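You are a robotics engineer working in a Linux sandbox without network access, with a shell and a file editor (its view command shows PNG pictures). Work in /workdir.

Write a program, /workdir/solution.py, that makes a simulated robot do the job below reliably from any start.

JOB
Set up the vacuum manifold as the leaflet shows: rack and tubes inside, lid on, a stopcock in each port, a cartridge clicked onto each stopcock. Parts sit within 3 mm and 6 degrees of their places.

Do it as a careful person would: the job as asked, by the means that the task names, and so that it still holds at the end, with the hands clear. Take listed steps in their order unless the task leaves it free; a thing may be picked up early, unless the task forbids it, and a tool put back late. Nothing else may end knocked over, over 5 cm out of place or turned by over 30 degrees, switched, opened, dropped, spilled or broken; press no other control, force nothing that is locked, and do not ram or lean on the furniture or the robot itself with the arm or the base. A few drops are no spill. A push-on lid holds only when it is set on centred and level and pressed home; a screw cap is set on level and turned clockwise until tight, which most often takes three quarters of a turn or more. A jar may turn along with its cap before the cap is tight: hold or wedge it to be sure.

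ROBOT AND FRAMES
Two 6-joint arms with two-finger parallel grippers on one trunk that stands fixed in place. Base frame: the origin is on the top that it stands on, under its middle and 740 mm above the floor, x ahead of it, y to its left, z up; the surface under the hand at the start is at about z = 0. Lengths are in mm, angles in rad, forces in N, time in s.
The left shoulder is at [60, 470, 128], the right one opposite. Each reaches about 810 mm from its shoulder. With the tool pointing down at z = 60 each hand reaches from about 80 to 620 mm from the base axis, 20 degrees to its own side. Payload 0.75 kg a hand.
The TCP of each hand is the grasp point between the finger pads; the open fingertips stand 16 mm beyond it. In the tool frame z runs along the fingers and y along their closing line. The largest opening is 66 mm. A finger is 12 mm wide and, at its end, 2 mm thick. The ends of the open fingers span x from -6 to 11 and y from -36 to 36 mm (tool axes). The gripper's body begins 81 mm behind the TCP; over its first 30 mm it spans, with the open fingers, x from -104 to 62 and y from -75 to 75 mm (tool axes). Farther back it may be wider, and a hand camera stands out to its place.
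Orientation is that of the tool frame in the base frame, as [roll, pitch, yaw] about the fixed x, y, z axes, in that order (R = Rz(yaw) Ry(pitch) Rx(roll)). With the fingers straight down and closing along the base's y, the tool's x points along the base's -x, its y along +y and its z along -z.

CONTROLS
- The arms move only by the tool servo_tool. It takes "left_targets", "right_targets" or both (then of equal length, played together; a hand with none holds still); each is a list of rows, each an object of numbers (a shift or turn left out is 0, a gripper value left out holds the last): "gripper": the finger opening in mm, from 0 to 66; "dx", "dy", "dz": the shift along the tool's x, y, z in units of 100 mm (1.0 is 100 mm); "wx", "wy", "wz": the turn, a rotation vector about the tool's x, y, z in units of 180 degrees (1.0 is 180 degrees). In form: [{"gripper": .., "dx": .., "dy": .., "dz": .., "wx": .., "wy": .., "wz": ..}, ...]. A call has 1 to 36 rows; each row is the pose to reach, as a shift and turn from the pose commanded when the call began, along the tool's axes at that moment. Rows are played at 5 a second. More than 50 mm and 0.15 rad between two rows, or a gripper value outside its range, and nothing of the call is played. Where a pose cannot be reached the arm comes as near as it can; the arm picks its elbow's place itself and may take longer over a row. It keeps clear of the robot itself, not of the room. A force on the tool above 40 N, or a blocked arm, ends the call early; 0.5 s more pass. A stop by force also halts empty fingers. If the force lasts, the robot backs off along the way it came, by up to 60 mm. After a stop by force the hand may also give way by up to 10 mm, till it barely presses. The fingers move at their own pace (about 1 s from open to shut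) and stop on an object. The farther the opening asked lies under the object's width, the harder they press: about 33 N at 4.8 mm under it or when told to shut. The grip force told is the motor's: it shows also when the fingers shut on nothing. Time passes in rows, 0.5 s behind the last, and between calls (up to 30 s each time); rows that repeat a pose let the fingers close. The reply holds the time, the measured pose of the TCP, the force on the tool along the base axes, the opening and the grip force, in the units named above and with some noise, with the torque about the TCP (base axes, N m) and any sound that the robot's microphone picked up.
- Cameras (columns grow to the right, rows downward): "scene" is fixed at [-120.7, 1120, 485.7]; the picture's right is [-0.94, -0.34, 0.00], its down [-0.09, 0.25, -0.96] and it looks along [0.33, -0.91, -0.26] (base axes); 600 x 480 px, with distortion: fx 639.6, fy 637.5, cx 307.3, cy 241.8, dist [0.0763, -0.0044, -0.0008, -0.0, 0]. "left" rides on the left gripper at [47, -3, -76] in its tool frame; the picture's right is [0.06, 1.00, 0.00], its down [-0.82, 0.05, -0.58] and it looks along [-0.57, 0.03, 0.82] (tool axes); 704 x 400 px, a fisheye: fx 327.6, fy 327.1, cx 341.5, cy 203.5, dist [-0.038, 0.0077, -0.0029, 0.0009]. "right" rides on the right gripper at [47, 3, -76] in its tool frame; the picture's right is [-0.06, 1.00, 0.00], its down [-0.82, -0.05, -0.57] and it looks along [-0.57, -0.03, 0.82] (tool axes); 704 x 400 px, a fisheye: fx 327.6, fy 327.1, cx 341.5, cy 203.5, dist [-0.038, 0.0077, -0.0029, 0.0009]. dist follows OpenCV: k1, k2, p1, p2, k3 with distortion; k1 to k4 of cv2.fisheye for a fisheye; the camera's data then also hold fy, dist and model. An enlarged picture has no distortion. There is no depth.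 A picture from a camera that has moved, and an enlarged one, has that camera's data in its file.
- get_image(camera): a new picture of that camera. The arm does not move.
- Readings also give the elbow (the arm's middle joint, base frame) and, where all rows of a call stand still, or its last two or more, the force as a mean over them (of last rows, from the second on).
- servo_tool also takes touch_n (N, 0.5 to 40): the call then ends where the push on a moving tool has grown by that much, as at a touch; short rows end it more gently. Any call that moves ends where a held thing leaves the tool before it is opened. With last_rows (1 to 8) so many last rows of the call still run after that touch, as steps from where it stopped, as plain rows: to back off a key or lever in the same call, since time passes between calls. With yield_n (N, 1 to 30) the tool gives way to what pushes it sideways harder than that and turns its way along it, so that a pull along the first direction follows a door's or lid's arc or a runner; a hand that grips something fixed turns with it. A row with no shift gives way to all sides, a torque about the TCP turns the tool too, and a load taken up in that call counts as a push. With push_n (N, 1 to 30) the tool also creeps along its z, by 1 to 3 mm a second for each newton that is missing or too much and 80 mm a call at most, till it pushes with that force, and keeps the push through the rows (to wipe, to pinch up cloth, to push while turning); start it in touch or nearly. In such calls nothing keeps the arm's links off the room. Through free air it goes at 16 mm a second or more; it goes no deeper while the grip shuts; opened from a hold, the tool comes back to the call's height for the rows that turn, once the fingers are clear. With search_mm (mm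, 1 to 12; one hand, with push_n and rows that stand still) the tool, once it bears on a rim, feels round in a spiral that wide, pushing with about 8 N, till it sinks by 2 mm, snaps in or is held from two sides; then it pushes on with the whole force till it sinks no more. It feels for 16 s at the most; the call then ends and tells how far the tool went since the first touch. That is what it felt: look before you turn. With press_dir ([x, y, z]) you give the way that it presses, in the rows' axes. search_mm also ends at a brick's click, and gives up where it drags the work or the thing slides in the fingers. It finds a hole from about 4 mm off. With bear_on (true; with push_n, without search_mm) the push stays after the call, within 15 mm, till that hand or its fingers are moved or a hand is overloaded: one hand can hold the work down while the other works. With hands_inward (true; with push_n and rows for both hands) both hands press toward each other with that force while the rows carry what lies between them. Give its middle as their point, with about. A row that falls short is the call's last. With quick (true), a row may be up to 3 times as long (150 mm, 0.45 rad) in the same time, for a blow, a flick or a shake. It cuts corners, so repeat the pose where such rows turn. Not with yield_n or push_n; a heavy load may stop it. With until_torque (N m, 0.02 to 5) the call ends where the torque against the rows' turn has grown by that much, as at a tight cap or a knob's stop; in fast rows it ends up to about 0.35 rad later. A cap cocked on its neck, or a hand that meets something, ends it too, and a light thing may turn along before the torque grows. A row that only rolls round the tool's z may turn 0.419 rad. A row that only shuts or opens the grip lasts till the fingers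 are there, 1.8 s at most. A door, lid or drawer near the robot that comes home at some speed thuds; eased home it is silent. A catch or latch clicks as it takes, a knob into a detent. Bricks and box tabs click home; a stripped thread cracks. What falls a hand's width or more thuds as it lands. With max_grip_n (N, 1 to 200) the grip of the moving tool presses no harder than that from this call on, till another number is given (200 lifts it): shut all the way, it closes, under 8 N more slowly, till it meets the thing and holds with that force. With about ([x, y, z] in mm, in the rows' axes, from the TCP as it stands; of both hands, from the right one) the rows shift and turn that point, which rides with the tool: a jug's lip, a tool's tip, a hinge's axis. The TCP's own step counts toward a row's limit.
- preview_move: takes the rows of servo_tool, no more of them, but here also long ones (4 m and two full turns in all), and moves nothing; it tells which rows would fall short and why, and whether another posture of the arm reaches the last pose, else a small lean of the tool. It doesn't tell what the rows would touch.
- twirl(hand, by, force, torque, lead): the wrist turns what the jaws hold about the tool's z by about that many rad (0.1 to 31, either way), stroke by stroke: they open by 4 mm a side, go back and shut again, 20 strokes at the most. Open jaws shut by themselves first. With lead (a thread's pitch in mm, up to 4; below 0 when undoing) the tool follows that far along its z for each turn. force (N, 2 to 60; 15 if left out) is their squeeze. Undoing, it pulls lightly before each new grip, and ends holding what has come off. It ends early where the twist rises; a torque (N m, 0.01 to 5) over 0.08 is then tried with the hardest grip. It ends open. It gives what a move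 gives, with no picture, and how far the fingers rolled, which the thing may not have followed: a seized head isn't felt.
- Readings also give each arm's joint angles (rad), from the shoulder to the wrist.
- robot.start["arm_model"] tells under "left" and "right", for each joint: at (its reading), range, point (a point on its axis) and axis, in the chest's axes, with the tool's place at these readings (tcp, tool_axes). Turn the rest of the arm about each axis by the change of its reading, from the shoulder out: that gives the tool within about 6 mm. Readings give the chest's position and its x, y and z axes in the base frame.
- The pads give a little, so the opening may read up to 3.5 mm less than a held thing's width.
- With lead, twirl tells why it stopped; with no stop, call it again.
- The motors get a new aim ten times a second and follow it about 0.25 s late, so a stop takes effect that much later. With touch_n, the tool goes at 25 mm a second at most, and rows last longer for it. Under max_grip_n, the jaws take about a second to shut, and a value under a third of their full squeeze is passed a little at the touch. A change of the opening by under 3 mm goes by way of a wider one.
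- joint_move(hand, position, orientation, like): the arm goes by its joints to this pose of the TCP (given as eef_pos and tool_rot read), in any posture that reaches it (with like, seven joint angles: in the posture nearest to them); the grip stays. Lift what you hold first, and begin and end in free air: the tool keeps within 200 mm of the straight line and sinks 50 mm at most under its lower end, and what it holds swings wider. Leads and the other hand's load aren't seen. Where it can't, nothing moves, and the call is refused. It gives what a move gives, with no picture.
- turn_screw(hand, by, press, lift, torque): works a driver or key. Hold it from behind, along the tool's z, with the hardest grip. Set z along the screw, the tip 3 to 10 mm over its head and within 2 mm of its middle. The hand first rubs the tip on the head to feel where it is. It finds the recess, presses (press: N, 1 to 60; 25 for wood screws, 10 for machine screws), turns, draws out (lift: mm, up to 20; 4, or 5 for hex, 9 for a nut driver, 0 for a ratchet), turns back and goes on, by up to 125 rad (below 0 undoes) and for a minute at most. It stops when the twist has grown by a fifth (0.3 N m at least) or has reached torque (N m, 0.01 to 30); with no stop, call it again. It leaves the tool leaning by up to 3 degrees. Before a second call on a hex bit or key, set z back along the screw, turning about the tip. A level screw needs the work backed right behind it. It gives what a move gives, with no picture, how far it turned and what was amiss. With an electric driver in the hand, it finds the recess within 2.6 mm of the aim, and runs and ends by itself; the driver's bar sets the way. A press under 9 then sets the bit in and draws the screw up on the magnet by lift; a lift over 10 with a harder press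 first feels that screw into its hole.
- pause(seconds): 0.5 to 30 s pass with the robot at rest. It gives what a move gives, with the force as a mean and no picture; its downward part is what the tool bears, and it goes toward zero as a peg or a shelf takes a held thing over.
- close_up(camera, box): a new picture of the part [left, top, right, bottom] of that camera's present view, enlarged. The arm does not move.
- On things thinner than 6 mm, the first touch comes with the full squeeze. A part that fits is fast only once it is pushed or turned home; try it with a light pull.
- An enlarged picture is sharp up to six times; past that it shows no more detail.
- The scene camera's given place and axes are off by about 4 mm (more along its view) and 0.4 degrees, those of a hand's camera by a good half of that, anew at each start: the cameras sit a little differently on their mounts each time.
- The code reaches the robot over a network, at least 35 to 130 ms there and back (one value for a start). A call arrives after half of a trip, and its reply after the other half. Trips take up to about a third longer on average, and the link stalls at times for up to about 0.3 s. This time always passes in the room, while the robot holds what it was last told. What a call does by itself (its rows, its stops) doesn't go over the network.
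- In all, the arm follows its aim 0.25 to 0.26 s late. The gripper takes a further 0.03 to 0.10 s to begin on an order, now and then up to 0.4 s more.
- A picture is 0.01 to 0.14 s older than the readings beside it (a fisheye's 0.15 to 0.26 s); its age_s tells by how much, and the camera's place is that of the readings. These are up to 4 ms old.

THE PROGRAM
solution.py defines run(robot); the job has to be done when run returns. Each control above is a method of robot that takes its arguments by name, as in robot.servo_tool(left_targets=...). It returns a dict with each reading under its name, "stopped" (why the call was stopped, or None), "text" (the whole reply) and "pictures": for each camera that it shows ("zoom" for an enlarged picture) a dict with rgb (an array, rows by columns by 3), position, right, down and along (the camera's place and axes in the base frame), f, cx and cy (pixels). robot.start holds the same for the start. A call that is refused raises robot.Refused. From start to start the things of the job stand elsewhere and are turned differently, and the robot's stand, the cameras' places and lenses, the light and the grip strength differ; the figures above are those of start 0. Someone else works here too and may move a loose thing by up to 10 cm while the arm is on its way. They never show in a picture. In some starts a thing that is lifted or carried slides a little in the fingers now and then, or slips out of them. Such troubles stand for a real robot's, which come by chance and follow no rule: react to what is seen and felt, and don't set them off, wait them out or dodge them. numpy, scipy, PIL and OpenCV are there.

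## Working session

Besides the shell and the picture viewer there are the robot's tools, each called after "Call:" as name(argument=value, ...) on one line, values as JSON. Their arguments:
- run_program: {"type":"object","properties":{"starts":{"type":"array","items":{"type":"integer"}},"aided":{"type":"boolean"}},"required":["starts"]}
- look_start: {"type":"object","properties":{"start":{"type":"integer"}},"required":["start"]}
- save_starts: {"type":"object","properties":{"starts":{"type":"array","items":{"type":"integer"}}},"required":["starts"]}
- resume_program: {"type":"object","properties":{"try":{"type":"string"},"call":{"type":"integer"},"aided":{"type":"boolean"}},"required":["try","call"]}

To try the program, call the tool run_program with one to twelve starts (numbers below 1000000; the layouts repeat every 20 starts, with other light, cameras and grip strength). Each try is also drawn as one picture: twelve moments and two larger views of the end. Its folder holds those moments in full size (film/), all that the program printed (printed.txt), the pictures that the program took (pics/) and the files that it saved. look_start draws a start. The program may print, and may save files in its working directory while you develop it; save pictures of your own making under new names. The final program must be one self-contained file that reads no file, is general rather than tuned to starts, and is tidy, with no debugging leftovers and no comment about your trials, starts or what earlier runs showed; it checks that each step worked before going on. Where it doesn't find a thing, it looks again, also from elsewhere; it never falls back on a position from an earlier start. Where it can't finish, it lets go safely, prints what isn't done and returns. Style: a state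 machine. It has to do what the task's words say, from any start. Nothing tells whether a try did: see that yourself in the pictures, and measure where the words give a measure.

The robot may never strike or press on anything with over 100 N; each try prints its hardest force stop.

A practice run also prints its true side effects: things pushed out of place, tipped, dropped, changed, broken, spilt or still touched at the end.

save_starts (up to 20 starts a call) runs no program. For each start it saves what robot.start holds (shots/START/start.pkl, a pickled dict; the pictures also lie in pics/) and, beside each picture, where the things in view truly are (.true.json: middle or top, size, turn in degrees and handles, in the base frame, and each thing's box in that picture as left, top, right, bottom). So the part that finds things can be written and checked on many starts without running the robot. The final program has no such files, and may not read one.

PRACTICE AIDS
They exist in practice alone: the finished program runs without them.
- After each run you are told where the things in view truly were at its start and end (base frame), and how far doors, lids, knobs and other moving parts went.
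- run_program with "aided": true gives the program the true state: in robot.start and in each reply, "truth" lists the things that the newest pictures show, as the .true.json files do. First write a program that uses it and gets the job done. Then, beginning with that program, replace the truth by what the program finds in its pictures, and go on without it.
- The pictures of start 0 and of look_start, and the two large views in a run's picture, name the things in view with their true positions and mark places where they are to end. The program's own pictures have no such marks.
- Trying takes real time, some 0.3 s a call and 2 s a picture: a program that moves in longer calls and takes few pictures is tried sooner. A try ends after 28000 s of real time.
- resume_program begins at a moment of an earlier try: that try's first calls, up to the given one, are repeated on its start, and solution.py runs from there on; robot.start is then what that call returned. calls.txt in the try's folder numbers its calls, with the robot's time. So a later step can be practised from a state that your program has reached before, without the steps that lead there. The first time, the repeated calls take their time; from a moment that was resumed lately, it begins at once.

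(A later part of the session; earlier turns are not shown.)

```bash
cd /workdir; grep -v "TEXT.*head pan" runs/049_start208/log.txt | sed -n '125,225p' | cut -c1-220
```

```text
c275 p92 602s align (-2.3 0.6 14.4)(0.1 -0.1 0.1) lid*+9
c277 p93 609s insert (0.3 -0.3 0.3)(0.1 -0.2 0.0) 
c279 p93 613s press (-2.1 -0.3 -0.2)(0.2 0.0 0.2) lid*+8
c282 p94 618s release (-0.2 -0.5 -1.4)(-0.0 0.0 0.1) 
c284 p94 618s check (-1.8 -0.2 -0.5)(0.1 -0.1 0.4) lid+9
c285 p95 618s choose == stopcock at (169.7 -281.4 16.5) right cost 3.8 tilt 45 seat (82.0 0.0 18.8) 
c285 p95 627s approach (1.3 1.6 70.1)(-0.8 1.3 1.0) gap 21.9 cartr+9 stopc+8
c289 p96 630s close_in (1.0 2.7 27.6)(-0.7 0.0 0.1) gap 21.9 stopc+8
c291 p97 635s grasp (0.4 -0.4 1.2)(0.1 -0.2 0.7) gap 10.7 
c293 p97 639s lift (0.3 -0.4 1.2)(0.1 -0.2 0.7) gap 10.7 stopc*-6(c0.1l0.1s5) stopc*-4(c0.1l0.2s6) cartr+8
c296 p99 644s carry (-4.3 3.7 28.7)(17.0 -11.5 4.3) stopc*+6 lid+7
c298 p100 652s align (-5.9 -9.9 1.6)(-3.7 1.0 0.2) stopc*-6(c0.0l0.0s2) lid+8
c300 p101 659s insert (-0.2 -4.1 3.0)(-0.6 0.4 -0.1) 
c302 p101 663s press (0.6 -3.9 -0.1)(-0.0 0.2 -0.0) stopc*-5(c0.0l0.1s5) lid+9
c305 p102 668s release (4.1 -3.0 -1.5)(-0.0 -0.2 0.2) 
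c307 p102 668s check (4.1 -3.0 -1.5)(-0.0 -0.2 0.2) stopc-3(c0.0l0.0s2) stopc-3(c0.0l0.0s2)
!! miss: the stopcock did not show where it was
c309 p104 673s miss lid+9 cartr+9 stopc-3(c0.0l0.0s5)
c312 p105 673s recover 
c312 p105 679s search cartr+10 lid+8
c315 p106 679s search 
c315 p106 679s choose == stopcock at (479.1 -312.2 26.3) right cost 3.7 tilt 45 seat (52.0 0.0 18.8) 
c315 p106 689s approach (-2.8 0.9 71.3)(1.7 -2.9 0.5) gap 22.8 stopc+9 cartr+9
c319 p107 692s close_in (3.5 -0.3 25.5)(-0.1 -0.0 -0.1) gap 22.8 stopc+8
c321 p108 697s grasp (1.1 -0.1 0.7)(-0.1 0.2 0.3) gap 11.6 
c323 p108 701s lift (1.1 0.4 2.0)(-0.4 -2.7 -0.7) gap 11.6 stopc*+9
c325 p109 712s carry (-0.4 0.7 32.1)(0.4 0.7 -0.1) stopc*+8 lid+9
c328 p110 714s align (-0.6 -0.2 20.7)(0.3 0.3 0.3) stopc*+8 lid+9
c330 p111 724s insert (2.1 -0.3 0.7)(-0.0 -0.1 -0.2) 
c334 p111 727s press (1.1 -1.6 -0.2)(-0.1 -0.0 0.1) stopc*+7
c337 p112 732s release (2.5 0.0 1.0)(0.1 -0.5 -0.0) 
c339 p112 732s check (1.5 -1.2 0.6)(-0.1 -0.6 0.1) lid+7 stopc+8
c340 p113 732s choose == stopcock at (318.4 -178.3 18.7) right cost 3.0 tilt 15 seat (-22.0 0.0 18.8) 
c340 p113 744s approach (0.4 0.1 71.7)(1.1 0.1 -1.0) gap 22.7 stopc+8
c344 p114 747s close_in (0.9 -1.6 25.3)(0.1 -0.2 0.1) gap 22.7 stopc+8
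c346 p115 752s grasp (1.7 0.0 0.2)(-0.0 0.1 0.2) gap 11.1 
c348 p115 756s lift (1.6 -0.0 0.2)(-0.1 -0.6 -0.9) gap 11.1 stopc*+8
c350 p116 760s carry (1.5 -0.3 30.5)(-0.1 0.2 0.4) stopc*+8 lid+8
c352 p117 763s align (1.9 -0.4 19.5)(-0.2 -0.0 0.2) stopc*+8 lid+8
c354 p118 770s insert (0.6 1.3 5.3)(0.5 -0.1 0.3) 
c356 p118 773s press (-0.2 0.0 -0.8)(-0.2 0.3 0.0) stopc*+8 lid+8
c359 p119 779s release (-0.2 0.0 -1.0)(-0.2 0.3 0.1) 
c361 p119 779s check (-0.1 0.3 -0.9)(0.4 -0.4 0.6) lid+8 stopc+8
c362 p120 779s choose == stopcock at (379.6 -195.1 20.2) right cost 3.0 tilt 15 seat (-52.0 0.0 18.8) 
c362 p120 787s approach (2.1 -0.3 70.6)(0.1 -0.6 1.9) gap 23.0 stopc+8
c366 p121 790s close_in (0.6 -1.3 25.9)(-0.1 -0.1 0.1) gap 23.0 stopc+8
c368 p122 795s grasp (0.5 0.3 0.5)(-0.3 -0.0 0.3) gap 11.2 
c370 p122 800s lift (0.7 0.3 1.2)(-0.4 -1.3 -0.1) gap 11.2 stopc*+9
c372 p123 804s carry (-2.6 1.7 30.9)(-0.4 0.2 0.0) stopc*+8 lid+7 stopc+8
c374 p124 807s align (-1.2 3.0 21.9)(0.5 -0.1 -0.1) stopc*+8 lid+7 stopc+8
c376 p125 814s insert (0.4 -0.1 3.7)(0.2 -0.1 0.2) 
c378 p125 817s press (-0.0 0.2 -1.4)(-0.4 0.2 -0.0) stopc*+9 lid+8
c381 p126 822s release (0.4 0.2 -1.5)(-0.2 0.2 0.1) 
c383 p126 822s check (-0.1 0.3 -1.8)(-0.8 0.3 -0.5) lid+7 stopc+8 stopc+9
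c384 p127 822s choose == stopcock at (247.3 53.4 18.2) left cost 3.1 tilt 15 seat (-82.0 0.0 18.8) 
c384 p127 835s approach (-0.7 0.9 70.0)(-0.2 0.1 -0.7) gap 22.7 stopc+8
c390 p128 838s close_in (-1.2 0.8 24.8)(-0.3 -0.3 -0.6) gap 22.7 stopc+8
c392 p129 843s grasp (-0.8 -0.2 0.8)(0.2 -0.1 -0.0) gap 11.1 
c394 p129 848s lift (-1.4 0.5 1.9)(-0.6 0.2 1.4) gap 11.1 stopc*+8
c396 p130 855s carry (-0.7 -1.6 28.4)(0.2 0.2 -0.0) stopc*+7 lid+8 stopc+6 stopc+7
c398 p131 857s align (0.7 0.5 18.0)(0.2 0.2 -0.3) stopc*+8 lid+6 stopc-4(c0.4l0.1s1)
c400 p132 867s insert (-1.2 1.0 2.5)(0.2 0.1 -0.2) 
c404 p132 870s press (0.3 -0.5 -3.4)(-1.4 -0.3 -2.2) stopc*+7 lid+6
c407 p133 876s release (-0.7 0.4 -3.7)(-1.3 -0.1 -2.3) 
c409 p133 876s check (-0.4 -0.0 -3.1)(-0.2 -0.5 -2.9) stopc+7 stopc-5(c0.4l0.2s6) lid+6
c410 p134 876s choose == stopcock at (461.5 -404.3 6.3) right cost 12.5 tilt 90 seat (110.9 -72.6 9.5) RELAY 
c410 p134 886s approach (-1.7 -2.0 70.3)(17.2 -4.9 2.0) gap 65.9 stopc+9
c414 p135 886s choose == stopcock at (464.6 -405.8 8.1) right cost 10.3 tilt 90 seat (128.4 49.9 9.5) RELAY 
c414 p135 893s approach (2.0 -1.5 69.7)(0.6 -0.0 0.1) gap 12.8 stopc+9
!! close_in: the stopcock is not in front of the fingers
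c418 p136 896s close_in (-1.2 0.7 25.9)(-0.2 -0.2 0.2) gap 12.8 stopc-2(c0.1l0.1s4) stopc-3(c0.0l0.1s6)
c421 p138 896s recover 
c421 p138 896s search 
c421 p138 896s choose == stopcock at (464.6 -405.9 8.1) right cost 11.4 tilt 90 seat (122.5 32.8 9.5) RELAY 
c421 p138 902s approach (1.2 -0.3 71.0)(0.1 0.1 -0.1) gap 66.0 stopc-2(c0.0l0.1s17) pT+8 stopc-1(c0.0l0.1s10) stopc+8
!! miss: the stopcock did not show where it was
c426 p140 905s miss pT+8 stopc-2(c0.0l0.1s11) stopc+8
c428 p141 905s recover 
c428 p141 905s search 
c428 p141 905s choose == stopcock at (456.8 -376.6 9.2) right cost 21.3 tilt 75 seat (155.7 10.0 9.5) RELAY 
c428 p141 913s approach (2.0 -0.2 71.1)(-0.2 0.0 0.3) gap 17.5 stopc+8
c433 p142 916s close_in (1.8 -0.1 25.7)(-0.2 -0.2 0.3) gap 17.5 stopc+9
c435 p143 920s grasp (0.6 0.0 0.7)(0.0 0.1 0.0) gap 10.5 
c437 p143 925s lift (0.7 0.2 1.6)(3.9 -2.1 1.4) gap 10.5 stopc*+9
c439 p144 930s carry (1.5 -1.6 16.9)(-0.1 0.0 -0.0) stopc*+9
c441 p145 932s lay (0.6 0.0 0.4)(0.2 -0.0 -0.0) 
c442 p145 937s release (1.1 0.9 0.4)(0.4 -0.1 -0.2) 
c444 p145 937s check (-0.2 0.5 -3.1)(-4.2 4.8 -2.5) stopc+8
c445 p146 937s choose == stopcock at (168.7 -2.7 4.6) left cost 8.7 tilt 75 seat (163.6 -73.7 9.5) RELAY 
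c445 p146 953s approach (-0.5 -2.5 71.6)(-9.4 1.9 2.9) gap 65.6 stopc+8
c450 p147 953s choose == stopcock at (166.4 -1.2 4.2) right cost 11.6 tilt 60 seat (19.0 -95.0 7.0) RELAY 
c450 p147 968s approach (-5.0 0.6 68.7)(0.2 -0.4 0.2) gap 22.0 stopc+8
c455 p148 971s close_in (-1.5 -1.7 25.7)(0.9 -1.1 0.3) gap 22.0 stopc+9
c457 p149 976s grasp (2.2 -0.3 1.1)(0.5 0.1 -0.1) gap 11.1 
c459 p149 980s lift (5.1 0.2 -1.5)(-11.1 6.0 -5.3) gap 11.1 stopc*+9
c461 p150 987s carry (0.5 1.9 28.6)(0.6 0.0 0.2) stopc*+9 pT+7
c463 p151 990s align (0.3 1.0 20.4)(0.4 -0.1 0.2) stopc*+9 pT+6
c465 p152 997s insert (0.9 0.1 1.0)(0.0 0.1 0.3) 
c467 p152 1000s press (-0.7 0.8 0.1)(0.8 0.2 -0.3) stopc*+9 pT+6
c470 p153 1005s release (0.3 0.4 0.1)(0.6 0.2 -0.1) 
c472 p153 1005s check (-0.2 0.9 -0.4)(1.2 0.3 -0.3) stopc+9 pT+10
```

```bash
cd /workdir; cat src/f_world.py src/g_plan.py
```

```text
# ---------------------------------------------------------------- what is where

MARKS = {'stopcock': ('red', 45, ((0, 6, 18), (0, -10, 18))), 'cartridge': ('green', 170, ((0, 0, 60),))}  # mm2, places
ROUGH = {'tube tray': 3, 'parts tray': 2, 'leaflet': 12}  # how much less exact these models are
DOTS = np.array([(u + scale * x, v - .27 * scale * x, 0, red) for x in SLOTS for u, v, scale, red in (  # on the leaflet
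    (54.5, 194, .335, 1), (-151, 79, .326, 1), (-48.5, 80, .262, 1), (-48.5, 92.5, .262, -1), (53, 109, .33, -1))])
MISLEADING = {  # the known things that are masked in a search
    'tube tray': ('parts tray', 'tank', 'leaflet'), 'parts tray': ('tube tray', 'tank', 'leaflet'),
    'tank': ('tube tray', 'parts tray', 'leaflet'), 'rack': ('lid', 'leaflet'),
    'lid': ('rack', 'tank', 'leaflet'), 'tube': ('tube', 'cartridge', 'leaflet')}
ALIKE = {  # other poses in which a thing looks much the same
    'tube': [pose(90 * Z, np.pi * X)], 'tube tray': [turned(Z, np.pi)], 'parts tray': [turned(Z, np.pi)],
    'rack': pose([30 * X, -30 * X]), 'lid': pose([30 * X, -30 * X]), 'tank': []}
NOZZLE = np.array([-86, -55, 30])  # on the tank
COUNTS = {**dict.fromkeys(BIG, 1), 'tube': 6, 'stopcock': 6, 'cartridge': 6}
ON_TABLE = Block((-60, -680, -10), (800, 590, 100))
HIGH, LOW = 300, 110  # how high things not yet found may be: at first, and once the big ones are known
WALLS = {0: 520, -90: 585}  # the bearings of the walls, in degrees, and how near they can be
Hint = namedtuple('Hint', 'kind at eye')


def meet(eye, rays, height):
    """Where falling sight lines come to that height."""
    return eye + rays * ((height - eye[2]) / np.minimum(rays[..., 2], -.01))[..., None]


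@lru_cache(None)
def wall(bearing, distance):
    return Block((distance, -2000, 0), (2000, 2000, 2000), on=turned(Z, bearing * DEG))


def resting(kind, n):
    """Random poses over the origin in which a small part stands or lies, on the table or on something low."""
    spin, yaw = RANDOM.uniform(-np.pi, np.pi, (2, n))
    stands = RANDOM.random(n) < (.1 if kind in ROUND else .25)
    tilt = np.where(stands, 0, RANDOM.normal(90, RANDOM.choice([6, 15, 30], n))) * DEG
    T = turned(Z, yaw) @ turned(Y, tilt) @ turned(Z, spin)
    corners = np.concatenate([solid.corners for solid in SHAPES[kind]])
    T[:, 2, 3] = RANDOM.choice([0, 0, 0, 4, 4, 11, 18, 32], n) - (T[:, 2, :3] @ corners.T).min(1)
    return T


def resolution(thing, M):
    """The covariance of what one picture cannot tell about a pose in the camera's frame."""
    size, distance, ray = thing.box.size, norm(M[:3, 3]), unit(M[:3, 3])
    R = spread(.08 + distance / 1800, 14 / size + distance / 5000)
    R[:3, :3] += np.outer(ray, ray) * (distance * (.1 / size + .002)) ** 2
    return R * ROUGH.get(thing.kind, 1) ** 2


class World:
    """The filter's covariance P, the things found so far, and hints: where colours suggest a small part."""

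    def __init__(self):
        self.P, self.nodes, self.things, self.hints = np.zeros((0, 0)), [], [], []
        self.table = Node(self, None, np.eye(4), spread(0, 0))
        self.clutter = HIGH
        self.strayed = {}  # where a thing of that kind was when it went missing
        self.seams = {bearing: [] for bearing in WALLS}  # how far away each wall was seen to meet the table top

    def walls(self):
        """A wall that has not been seen is taken to be right behind the things."""
        corners, out = [thing.corners for thing in self.things if thing.kind in BIG and not thing.parent], []
        for bearing, seams in self.seams.items():
            behind = np.max(np.reshape(corners, (-1, 3)) @ turned(Z, bearing * DEG)[:3, 0], initial=WALLS[bearing])
            seams = [seam for seam in seams if seam > behind - 15]
            out.append(wall(bearing, int(np.median(seams[-3:]) - 10 if seams else behind)))
        return out

    def all(self, kind):
        return [thing for thing in self.things if thing.kind == kind]

    def the(self, kind):
        return next(iter(self.all(kind)), None)

    def stack(self, kind):
        """The big thing of that kind, and the big ones in and on it."""
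        return [thing for thing in self.things if thing.kind in BIG and thing.base.kind == kind]

    def add(self, kind, parent, local, doubt):
        self.things.append(Thing(self, kind, parent, local, doubt))
        return self.things[-1]

    def missing(self, kind):
        return len(self.all(kind)) < COUNTS[kind] or (kind in BIG and kind in self.strayed)

    def lose(self, thing):
        """A small part is forgotten; a big one keeps what is on it, and stays in the way till it is found again."""
        self.strayed[thing.kind], thing.seat = thing.middle, None
        if thing.kind not in BIG:
            self.things.remove(thing)
        elif thing.held:
            thing.reset(None, levelled(thing.pose, 0), spread(30, 10))

    def forget(self):
        """What a false find has put into the filter cannot be taken out again, so all is to be found anew."""
        self.things, self.hints, self.strayed = [], [], {}
        for node in self.nodes:
            node.reset(node.parent, *node.first)

    def hidden(self, eye, points, but=None):
        """Which of these points the known things hide from the eye."""
        out = first_hit(POLE, eye, points) < 1
        for thing in self.things:
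            back = inverse(thing.pose)
            start, ends = place(back, eye), carry(back, points)
            near = np.flatnonzero(thing.box.hit(start, ends - start, 0) < 1)
            if len(near) and thing is not but:
                out[near] |= first_hit(thing.solids, start, ends[near], -.2) < 1 - 1.5 / norm(ends[near] - start)
        return out

    def edges(self, picture, kind, but=None):
        """A function from a pose in the camera's frame to the edges that would show."""
        C = picture.arm.lens.pose

        def visible(M):
            found = outline(SHAPES[kind], inverse(M)[:3, 3], max(5 * norm(M[:3, 3]) / picture.f, .4))
            keep = found[0][:, 2] > -2 if kind == 'fingertips' else ~self.hidden(C[:3, 3], carry(C @ M, found[0]), but)
            return [column[keep] for column in found]
        return visible

    def share(self, picture, kind, M, but=None):
        """How much of the outline shows."""
        C, points = picture.arm.lens.pose, outline(SHAPES[kind], inverse(M)[:3, 3], bounds(kind).size / 20)[0]
        shows = picture.shows(picture.pixels(carry(M, points))) & (carry(M, points)[:, 2] > 20)
        return np.mean(shows & ~self.hidden(C[:3, 3], carry(C @ M, points), but)) if shows.any() else 0.

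    def showing(self, picture, thing):
        return self.share(picture, thing.kind, thing.seen_from(picture.arm.lens)[0], thing)

    def locate(self, picture, thing, extra, searches):
        """The best fit within what is known of the thing's pose, widened by extra."""
        M0, S = thing.expected(picture.arm.lens)
        S, edges, pixel = S + extra, self.edges(picture, thing.kind, thing), norm(M0[:3, 3]) / picture.f
        doubt = np.sqrt(np.trace(S[:2, :2]) + np.trace(S[3:, 3:]) * (thing.box.size / 4) ** 2)
        S = S + resolution(thing, M0)
        fit = Fit(picture, edges, M0, M0, S, (int(np.clip(2 * doubt / pixel, 5, 14)), 5, 3))
        for _ in range(searches):
            if doubt < 3 * pixel or fit.matched > .78:
                break
            blurs = np.geomspace(np.clip(doubt / 2, 2 * pixel, thing.box.size / 10), max(1.5 * pixel, .4), 4)
            start = picture.sift(thing.kind, nudged(M0, scatter(S, 400)), S / 4, blurs)[0]
            fit = max(fit, Fit(picture, edges, start, M0, S, (7, 4, 3)), key=lambda f: f.merit)
        return fit

    def track(self, picture, thing, searches=1, loose=True):
        """Refits a known thing, allowing a loose one to have shifted. True: seen, False: gone, None: out of sight."""
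        lens, share = picture.arm.lens, self.showing(picture, thing)
        if share < (.02 if thing.kind in BIG and (searches > 1 or thing.kind not in ROUGH) else .25):
            return None
        fit, shifted = self.locate(picture, thing, 0, min(searches, 2)), False
        if fit.count < 25:
            return None
        extra = thing.leeway()
        if loose and share > .3 and not (fit.sound() and (searches == 1 or fit.matched > .72)):
            axes = twice(thing.seen_from(lens)[0] @ inverse(thing.local))
            other = self.locate(picture, thing, axes @ extra @ axes.T, searches)
            shifted = other.sound() and other.matched > .62 and (other.merit > 1.15 * fit.merit or not fit.sound())
        if shifted:
            fit = other
            thing.blur(extra)
        if fit.sound():
            thing.observe(lens, fit.M, fit.H, fit.pull, resolution(thing, fit.M))
        return True if fit.sound() else False if share > .25 else None

    def update(self, picture, chief=(), reach=250, kinds=COUNTS):
        """Refits the chief things and the near ones, the most telling first, and spots new ones; returns those seen."""
        def telling(thing):
            return thing.parent is picture.arm, self.showing(picture, thing) * thing.box.size / ROUGH.get(thing.kind, 1)

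        seen, eye = [], picture.arm.lens.pose[None, :3, 3]
        kinds = set(kinds) - ({'rack', 'tube'} if any(lid.seat for lid in self.all('lid')) else set())
        near = [thing for thing in self.things
                if thing in chief or (thing.kind in kinds and thing.distance(eye) < reach)]
        for thing in sorted(near, key=telling, reverse=True):
            found = self.track(picture, thing, 4 if thing in chief else 1)
            if found:
                seen.append(thing)
            thing.misses = 0 if found else thing.misses + (found is False)
        return seen + self.spot(picture)

    def propose(self, picture, kind, poses, doubt, blurs):
        """The best fit that a search among these poses in the room leads to."""
        C, S = picture.arm.lens.expected(None)
        best = picture.sift(kind, inverse(C) @ poses, twice(C).T @ doubt @ twice(C), blurs)[0]
        moved = lever((C @ best)[:3, 3] - C[:3, 3])
        S = twice(C).T @ (4 * doubt + moved @ S @ moved.T) @ twice(C)
        fits = [Fit(picture, self.edges(picture, kind, self.the(kind) if kind in BIG else None), M, M, S, (8, 5, 3))
                for M in best @ np.array([np.eye(4), *ALIKE[kind]])]
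        return max(fits, key=lambda fit: fit.merit)

    def discover(self, picture):
        """Searches the picture for the missing things that have no coloured mark."""
        back, free = inverse(picture.arm.lens.pose), picture.free
        for kind in filter(self.missing, (*BIG[:-1], 'tube')):
            for thing in self.things:
                if thing.kind in MISLEADING[kind] and not (thing.kind in BIG and self.missing(thing.kind)):
                    picture.free = picture.free & np.isinf(picture.depths(thing.solids[:3], back @ thing.pose, 2))
            places = self.places(picture, kind)
            if len(places) > 500 and len(self.stack(kind)) > 1:
                self.find_stack(picture, kind, places)
            elif len(places) > 500:
                (self.find_tube if kind == 'tube' else self.find_upright)(picture, kind, places)
            picture.free = free
        if self.missing('leaflet'):
            self.find_leaflet(picture)
        for bearing in WALLS:
            self.find_seam(picture, bearing)

    def places(self, picture, kind):
        """Random places on the table that the picture shows, most of them near where such a thing went missing."""
        C, pixels = picture.arm.lens.pose, RANDOM.uniform(0, picture.free.shape[::-1], (16000, 2))
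        places = meet(C[:3, 3], picture.rays(pixels) @ C[:3, :3].T, 0)
        if kind in self.strayed:
            places[:10000] = RANDOM.normal(self.strayed[kind], 70, (10000, 3)) * (1, 1, 0)
        return places[picture.shows(picture.pixels(carry(inverse(C), places))) & (ON_TABLE.distance(places) < 0)]

    def find_upright(self, picture, kind, places):
        poses = pose(places, np.outer(RANDOM.uniform(-np.pi, np.pi, len(places)), Z))
        if kind == 'tank':  # its brass nozzle is a yellow speck, even through the glass
            C, rays = picture.arm.lens.pose, picture.specks(2, .05, 25)[1]
            if not len(rays):
                return
            poses[:, :3, 3] = meet(C[:3, 3], RANDOM.choice(rays, len(poses)) @ C[:3, :3].T, NOZZLE[2])
            poses = poses @ pose(-NOZZLE)
        fit = self.propose(picture, kind, poses, spread((10, 10, 5), (1.5, 1.5, 6)), (12, 12, 8, 5, 3, 2))
        if 'tray' in kind:
            other = 'tube tray' if kind == 'parts tray' else 'parts tray'
            rival = self.propose(picture, other, np.array([picture.arm.lens.pose @ fit.M]), spread(2, .3), (2, 2))
            kind, fit = max((kind, fit), (other, rival), key=lambda pair: pair[1].merit)
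        share = self.share(picture, kind, fit.M, self.the(kind))
        if fit.sound() and fit.matched > .68 and share > (.5 if kind == 'tank' else .65) and self.missing(kind):
            self.adopt(picture, kind, fit)

    def find_stack(self, picture, kind, places):
        """Looks for what has moved by each big thing of its stack; a second fit allows for all that rides along."""
        base, lens = self.the(kind), picture.arm.lens
        before = base.local
        starts = pose(places, np.outer(RANDOM.normal(heading(before[:3, 0]), 15 * DEG, len(places)), Z))
        for member in self.stack(kind):
            local = member.seen_from(base)[0]
            poses = starts @ local
            for blurs in (12, 12, 8, 5, 3, 2), (3, 2):
                fit = self.propose(picture, member.kind, poses, spread((10, 10, 3), (1, 1, 6)) * blurs[0] / 12, blurs)
                base.local = levelled(lens.pose @ fit.M @ inverse(local), 0)
                poses = member.pose[None]
            if fit.sound() and fit.matched > .65 and self.share(picture, member.kind, fit.M, member) > .4:
                return self.adopt(picture, kind, fit, member)
            base.local = before

    def holes(self, kind, table):
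        """The poses that such a part has in its seats, or in its stations."""
        name, spots, _ = table[kind]
        return [owner.pose @ pose(spot) for owner in self.all(name) for spot in spots]

    def find_tube(self, picture, kind, places):
        if kind not in self.strayed:
            return
        poses = resting(kind, len(places))
        poses[:, :2, 3] = places[:, :2] - 45 * poses[:, :2, 2]
        holes = np.array(self.holes(kind, SEATS) + self.holes(kind, STATIONS))
        for poses, doubt, blurs in ((holes, spread(1, 1), (2, 1.5, 1)), (poses, spread(5, 5), (5, 5, 3, 2, 1.3))):
            fit = self.propose(picture, kind, poses, doubt, blurs)
            if fit.sound() and fit.matched > .7 and self.share(picture, kind, fit.M) > .3:
                return self.enter(picture, kind, fit)

    def find_leaflet(self, picture):
        """Its edges are faint, but its drawings show rows of red handles and green bands."""
        C, dots = picture.arm.lens.pose, carry(LEAN, DOTS[:, :3])
        tint, rays = picture.specks(1, .06, 80)
        rays, turns = rays @ C[:3, :3].T, turned(Z, np.arange(0, 360, 4) * DEG)
        poses = np.concatenate([pose(meet(C[:3, 3], rays, dot[2]))[:, None] @ turns @ pose(-dot)
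                                for dot in dots[10:13]])
        poses = poses[ON_TABLE.distance(poses[:, 0, :3, 3]) < 30].reshape(-1, 4, 4)
        if not len(poses):
            return
        for reach in (6, 4, 2, 1, 0):
            at = picture.pixels(carry(inverse(C) @ poses, dots))
            score = (np.tanh(sample(tint, at)[..., 1] * DOTS[:, 3] / .06) * picture.shows(at)).sum(1)
            best = poses[np.argsort(-score)[:20]]
            steps = scatter(spread(reach, (reach / 5, reach / 5, reach / 3)), (60, len(best)))
            poses = np.r_[best, nudged(best, steps).reshape(-1, 4, 4)]
        if score.max() > max(19, .8 * picture.shows(at[score.argmax()]).sum()):
            M = inverse(C) @ best[0]
            S = twice(C).T @ loosely('leaflet', best[0], 6, 2) @ twice(C)
            fit = Fit(picture, self.edges(picture, 'leaflet'), M, M, S, (8, 5, 3))
            if fit.matched > .45:
                self.adopt(picture, 'leaflet', fit)

    def find_seam(self, picture, bearing):
        """A wall meets the table top in a dark line."""
        C, distances = picture.arm.lens.pose, np.arange(WALLS[bearing] - 12, 1000, 2)
        points = carry(turned(Z, bearing * DEG), grid(distances, np.arange(-560 * (not bearing), 600, 20), [0]))
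        at = picture.pixels(carry(inverse(C), points))
        shows = picture.shows(at) & ~self.hidden(C[:3, 3], points)
        light = np.where(shows, np.log(sample(picture.levels[0], at)[:, 0] + 15), np.nan).reshape(len(distances), -1)
        darker = np.tanh((np.minimum(light[:-12], light[12:]) - light[6:-6]) / .15)
        score = np.nansum(darker, 1) / (np.isfinite(darker).sum(1) + 4)
        if score.max() > .6:
            self.seams[bearing].append(distances[6 + score.argmax()])

    def adopt(self, picture, kind, fit, member=None):
        """Adds a big thing, on the table or on the tray under it; the fit is its own, or a member's of its stack."""
        lens, raised = picture.arm.lens, kind in ('rack', 'lid')
        level = member.base.local if member else levelled(lens.pose @ fit.M, 2 * raised)
        thing = self.the(kind) or self.add(kind, None, level, 0)
        thing.reset(None, level, spread((30, 30, .2 + 2 * raised), (.05 + .5 * raised,) * 2 + (20,)))
        (member or thing).observe(lens, fit.M, fit.H, fit.pull, resolution(thing, fit.M))
        self.strayed.pop(kind, None)
        thing.misses = 0
        for at in STATIONS['tube'][1] if kind == 'tube tray' and not self.all('tube') else ():
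            self.add('tube', thing, pose(at), spread((1, 1, .5), (1, 1, 0)))

    def explains(self, eye, ray, kind):
        """Whether a patch of that kind's colour on this sight line may be on a known thing."""
        for thing in self.things:
            back = inverse(thing.pose)
            if thing.kind == kind and (thing.parent or not thing.misses):
                miss = norm(np.cross(carry(thing.pose, MARKS[kind][2]) - eye, ray)).min()
                if miss < 8 + norm(thing.middle - eye) / 60:
                    return True
            elif thing.kind == 'leaflet' or thing.kind == 'tank':
                solid = thing.solids[0 if thing.kind == 'leaflet' else -2]
                if np.isfinite(solid.hit(place(back, eye), ray[None] @ back[:3, :3].T, -2)):
                    return True
        return False

    def spot(self, picture):
        """Makes small parts of the unexplained coloured patches that show sharply enough, and hints of the rest."""
        lens, found = picture.arm.lens, []
        eye, back = lens.pose[:3, 3], inverse(lens.pose)
        self.hints = [hint for hint in self.hints
                      if not picture.shows(picture.pixels(place(back, hint.at))) or self.hidden(eye, hint.at[None])[0]]
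        for kind, (paint, area, marks) in MARKS.items():
            for ray, size in sorted(picture.blobs(paint), key=lambda blob: -blob[1])[:40]:
                ray = back[:3, :3].T @ ray
                at = meet(eye, ray, np.array([15, 45]))
                at = at[int(self.hidden(eye, at[:1])[0])]
                sized = .15 < size * norm(at - eye) ** 2 / area < 4
                if ON_TABLE.distance(at[None]) > 0 or not sized or self.explains(eye, ray, kind):
                    continue
                part = self.identify(picture, kind, ray) if norm(at - eye) / picture.f < .42 else None
                if part:
                    found.append(part)
                elif all(hint.kind != kind or norm(hint.at - at) > 15 for hint in self.hints):
                    self.hints.append(Hint(kind, at, eye))
        self.hints = [hint for hint in self.hints if not self.explains(hint.eye, unit(hint.at - hint.eye), hint.kind)]
        return found

    def identify(self, picture, kind, ray):
        """The small part whose coloured mark lies on this sight line, if its shape fits there."""
        C, marks = picture.arm.lens.pose, MARKS[kind][2]

        def telling(poses, most):  # seen end on, a round part is only circles, which fit too much
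            return poses[(np.abs(poses[:, :3, 2] @ (ray @ C[:3, :3])) < most) | (kind not in ROUND)]

        poses = resting(kind, 4000)
        at = carry(poses, marks)[np.arange(4000), np.arange(4000) % len(marks)]
        poses[:, :3, 3] += meet(C[:3, 3], ray, at[:, 2]) - at
        poses = telling(inverse(C) @ poses, .88)
        ups = (C @ poses)[:, 2, :3] * (kind not in ROUND, kind not in ROUND, 1.2)
        sorts, guesses = np.c_[ups, -ups[:, :2]].argmax(1), []  # by the side that is up
        keep = 60 // len(set(sorts))
        for sort in set(sorts):
            rough = picture.sift(kind, poses[sorts == sort], spread((1.2, 1.2, 5), 6), (2, 2, 1.4, 1),
                                 marks[0], .15, keep)
            for flip in pose(marks[0]) @ turned(Y, [0, np.pi]) @ pose(np.negative(marks[0])):
                fine = picture.sift(kind, rough[:3 * keep] @ flip, spread((.4, .4, 3), 3.5), (1, 1, .7, .5),
                                    marks[0], 1, keep)
                guesses += list(telling(fine, .93)[:1])
        guesses = list(picture.sift(kind, np.array(guesses), None, (.5,))[:3]) if guesses else []
        for T in self.holes(kind, STATIONS) * (kind in ROUND):
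            miss = meet(C[:3, 3], ray, place(T, marks[0])[2]) - place(T, marks[0])
            if norm(miss) < 16:
                poses = inverse(C) @ nudged(T, scatter(spread(3, 1), 300) + np.r_[miss / 2, 0 * Z])
                guesses.append(picture.sift(kind, poses, spread(1, 1), (1.4, 1, .7, .5), marks[0], .3)[0])
        fits = [Fit(picture, self.edges(picture, kind), M, M, loosely(kind, M, 5, 8), (7, 4, 3)) for M in guesses]
        fit = max(fits, key=lambda fit: fit.merit * (1 + .08 * (C @ fit.M)[2, 2] * (kind not in ROUND)), default=None)
        if fit and fit.sound() and self.share(picture, kind, fit.M) > .55:
            return self.enter(picture, kind, fit)
        return None

    def enter(self, picture, kind, fit):
        """Adds a small part, or takes the fit for a known one that is about there."""
        lens = picture.arm.lens
        W = lens.pose @ fit.M
        near = [old for old in self.all(kind)
                if norm(old.middle - place(W, old.box.corners.mean(0))) < (20 if old.misses else 7)]
        thing = near[0] if near else self.add(kind, None, W, 0)
        local = inverse(thing.parent.pose) @ W if thing.parent else W
        thing.reset(thing.parent, local, loosely(kind, local, 30, 30))
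        thing.observe(lens, fit.M, fit.H, fit.pull, resolution(thing, fit.M))
        thing.misses = 0
        return thing


# ---------------------------------------------------------------- keeping clear

ROOM = [Block((-900, -900, -99), (999, 999, 0)), *POLE,
        *(solid for x, y, _ in SHOULDERS.values() for solid in (
            post(118, 0, 100, at=(x, y)), post(72, 0, 170, at=(x, y)), slab(82, 72, 0, 92, at=(x - 120, y))))]
ELSEWHERE = {'left': Block((-900, -900, 0), (999, -330, 2000)), 'right': Block((-900, 330, 0), (999, 999, 2000))}
LIMBS = ((1, Rod((0, 0, 0), (0, 0, 300), 30)), (2, Rod((0, 0, 0), (0, 0, 270), 20)))
BALLS = np.array([  # frame, x, y, z, radius
    *((6, 0, y, -85, 29) for y in (-54, -18, 18, 54)), (6, 47, 0, -78, 21), (6, -88, 0, -122, 29),
    (6, -55, 0, -125, 29), (6, 0, 0, -130, 40), (6, 0, 0, -165, 38), (6, 0, 0, -200, 38),
    *((2, 0, 0, z, 34) for z in range(50, 300, 50)), (2, 0, 0, 0, 55),
    *((1, 0, 0, z, 32) for z in (150, 200, 250, 300))], float)


@lru_cache(64)
def finger_balls(gap):
    back = np.array([1, 4, 8, 13, 20, 30, 42, 58])
    return np.array([(6, 3.45 - .1 * d + across * (5 + .3 * d - r), side * (gap / 2 + .07 * d + r), 16 - d, r)
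                     for d, r in zip(back, .8 + .2 * back) for across in (-1, 0, 1) for side in (-1, 1)])


@lru_cache(None)
def lattice(box):
    return grid(*(np.linspace(a, b, int((b - a) / 25) + 2) for a, b in zip(*box.corners[[0, -1]])))


def clearance(arm, q, gap, skip=(), load=None):
    """For each set of joint angles: the room round the arm and its load (30 at most), and their lowest height."""
    balls = np.r_[BALLS, finger_balls(gap)]
    if load:
        balls = np.r_[balls, [(6, *point, 0) for point in carry(load.local, lattice(load.box))]]
    F = frames(arm.side, q)
    points = np.concatenate([carry(F[i], balls[balls[:, 0] == i, 1:4]) for i in (6, 2, 1)], 1)
    radii = np.concatenate([balls[balls[:, 0] == i, 4] for i in (6, 2, 1)])
    lowest = (points[..., 2] - radii)[:, :-4].min(1)
    room = np.full(points.shape[:2], 30.)
    for i, limb in LIMBS:
        hand = carry(inverse(F[i]), points[:, :7]).reshape(-1, 3)
        room[:, :7] = np.minimum(room[:, :7], limb.distance(hand).reshape(-1, 7) - radii[:7] + 12)
    points, radii, room = points.reshape(-1, 3), np.tile(radii, len(q)), room.ravel()
    groups = [(np.eye(4), solid, [solid]) for solid in ROOM + arm.world.walls() + [ELSEWHERE[arm.side]]]
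    groups += [(thing.pose, thing.box, thing.solids) for thing in arm.world.things
               if thing not in skip and not thing.held]
    reach = np.ascontiguousarray(np.r_[points.T - radii, -points.T - radii])
    for T, box, solids in groups:
        corners = carry(T, box.corners)
        near = np.flatnonzero((reach < np.r_[corners.max(0), -corners.min(0)][:, None] + 30).all(0))
        local = carry(inverse(T), points[near])
        for solid in solids if len(near) else ():
            if not (isinstance(solid, Rod) and solid.length < .1):
                room[near] = np.minimum(room[near], solid.distance(local) - radii[near])
    return np.c_[room.reshape(len(q), -1).min(1), lowest]


def route(arm, goal, care=1.):
    """A clear joint path to the goal, or None; near its ends it needs little more room than they have."""
    ends = np.array([arm.q, goal])
    T, rooms = frames(arm.side, ends)[6], clearance(arm, ends, arm.gap, load=arm.held)

    def roomy(q):
        away = norm(frames(arm.side, q)[6, :, None, :3, 3] - T[:, :3, 3])
        wanted = np.minimum((rooms - 1 / care + care * away[..., None] * (.08, .35)).min(1),
                            (18 * care, arm.world.clutter * care))
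        return (clearance(arm, q, arm.gap, load=arm.held) > wanted).all(1)

    @lru_cache(None)
    def clear(i, j):
        return roomy(dense(arm.side, stops[[i, j]], 12, .1)).all()

    shifts = [pose(up * Z - back * end[:3, 2]) @ end
              for end in T for up, back in grid((0, 50, 120, 200), (0, 70, 150))[1:]]
    raised = [np.r_[q[0], lean, elbow, q[3:]]
              for q in ends for lean, elbow in ((-.3, 1.5), (-.1, .9), (q[1] - .4, q[2]))]
    detours = RANDOM.normal(np.linspace(*ends, 20) - (0, .4, 0, 0, 0, 0), .3)
    stops = np.r_[joints(arm.side, np.array(shifts)), raised, detours]
    stops = stops[within(stops)]
    stops = np.r_[ends, stops[roomy(stops)]] if len(stops) else ends
    lengths = norm((stops[:, None] - stops) * (2, 2, 2, 1, 1, .5)) + .1
    for _ in range(120):
        before, way = dijkstra(lengths, indices=1, return_predecessors=True)[1], [0]
        while way[-1] not in (1, -9999):
            way.append(before[way[-1]])
        if way[-1] != 1:
            break
        legs = sorted(zip(way, way[1:]), key=min)
        blocked = next((leg for leg in legs if not clear(*sorted(leg))), None)
        if blocked is None:
            return stops[way[1:]]
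        lengths[blocked] = lengths[blocked[::-1]] = np.inf
    return None


def viewpoints(arm, targets, distance, yaws, tilts, aside):
    """Joint angles at which the camera has the targets that far away, and that far aside of the tool's z."""
    T = pointing(yaws, tilts)
    T[:, :3, 3] = targets - place(T, arm.mount[:3, 3] + distance * np.array([-np.sin(aside), 0, np.cos(aside)]))
    q = joints(arm.side, T)
    q = q[within(q)]
    return q[(clearance(arm, q, OPEN) > (20, arm.world.clutter)).all(1)] if len(q) else q
```

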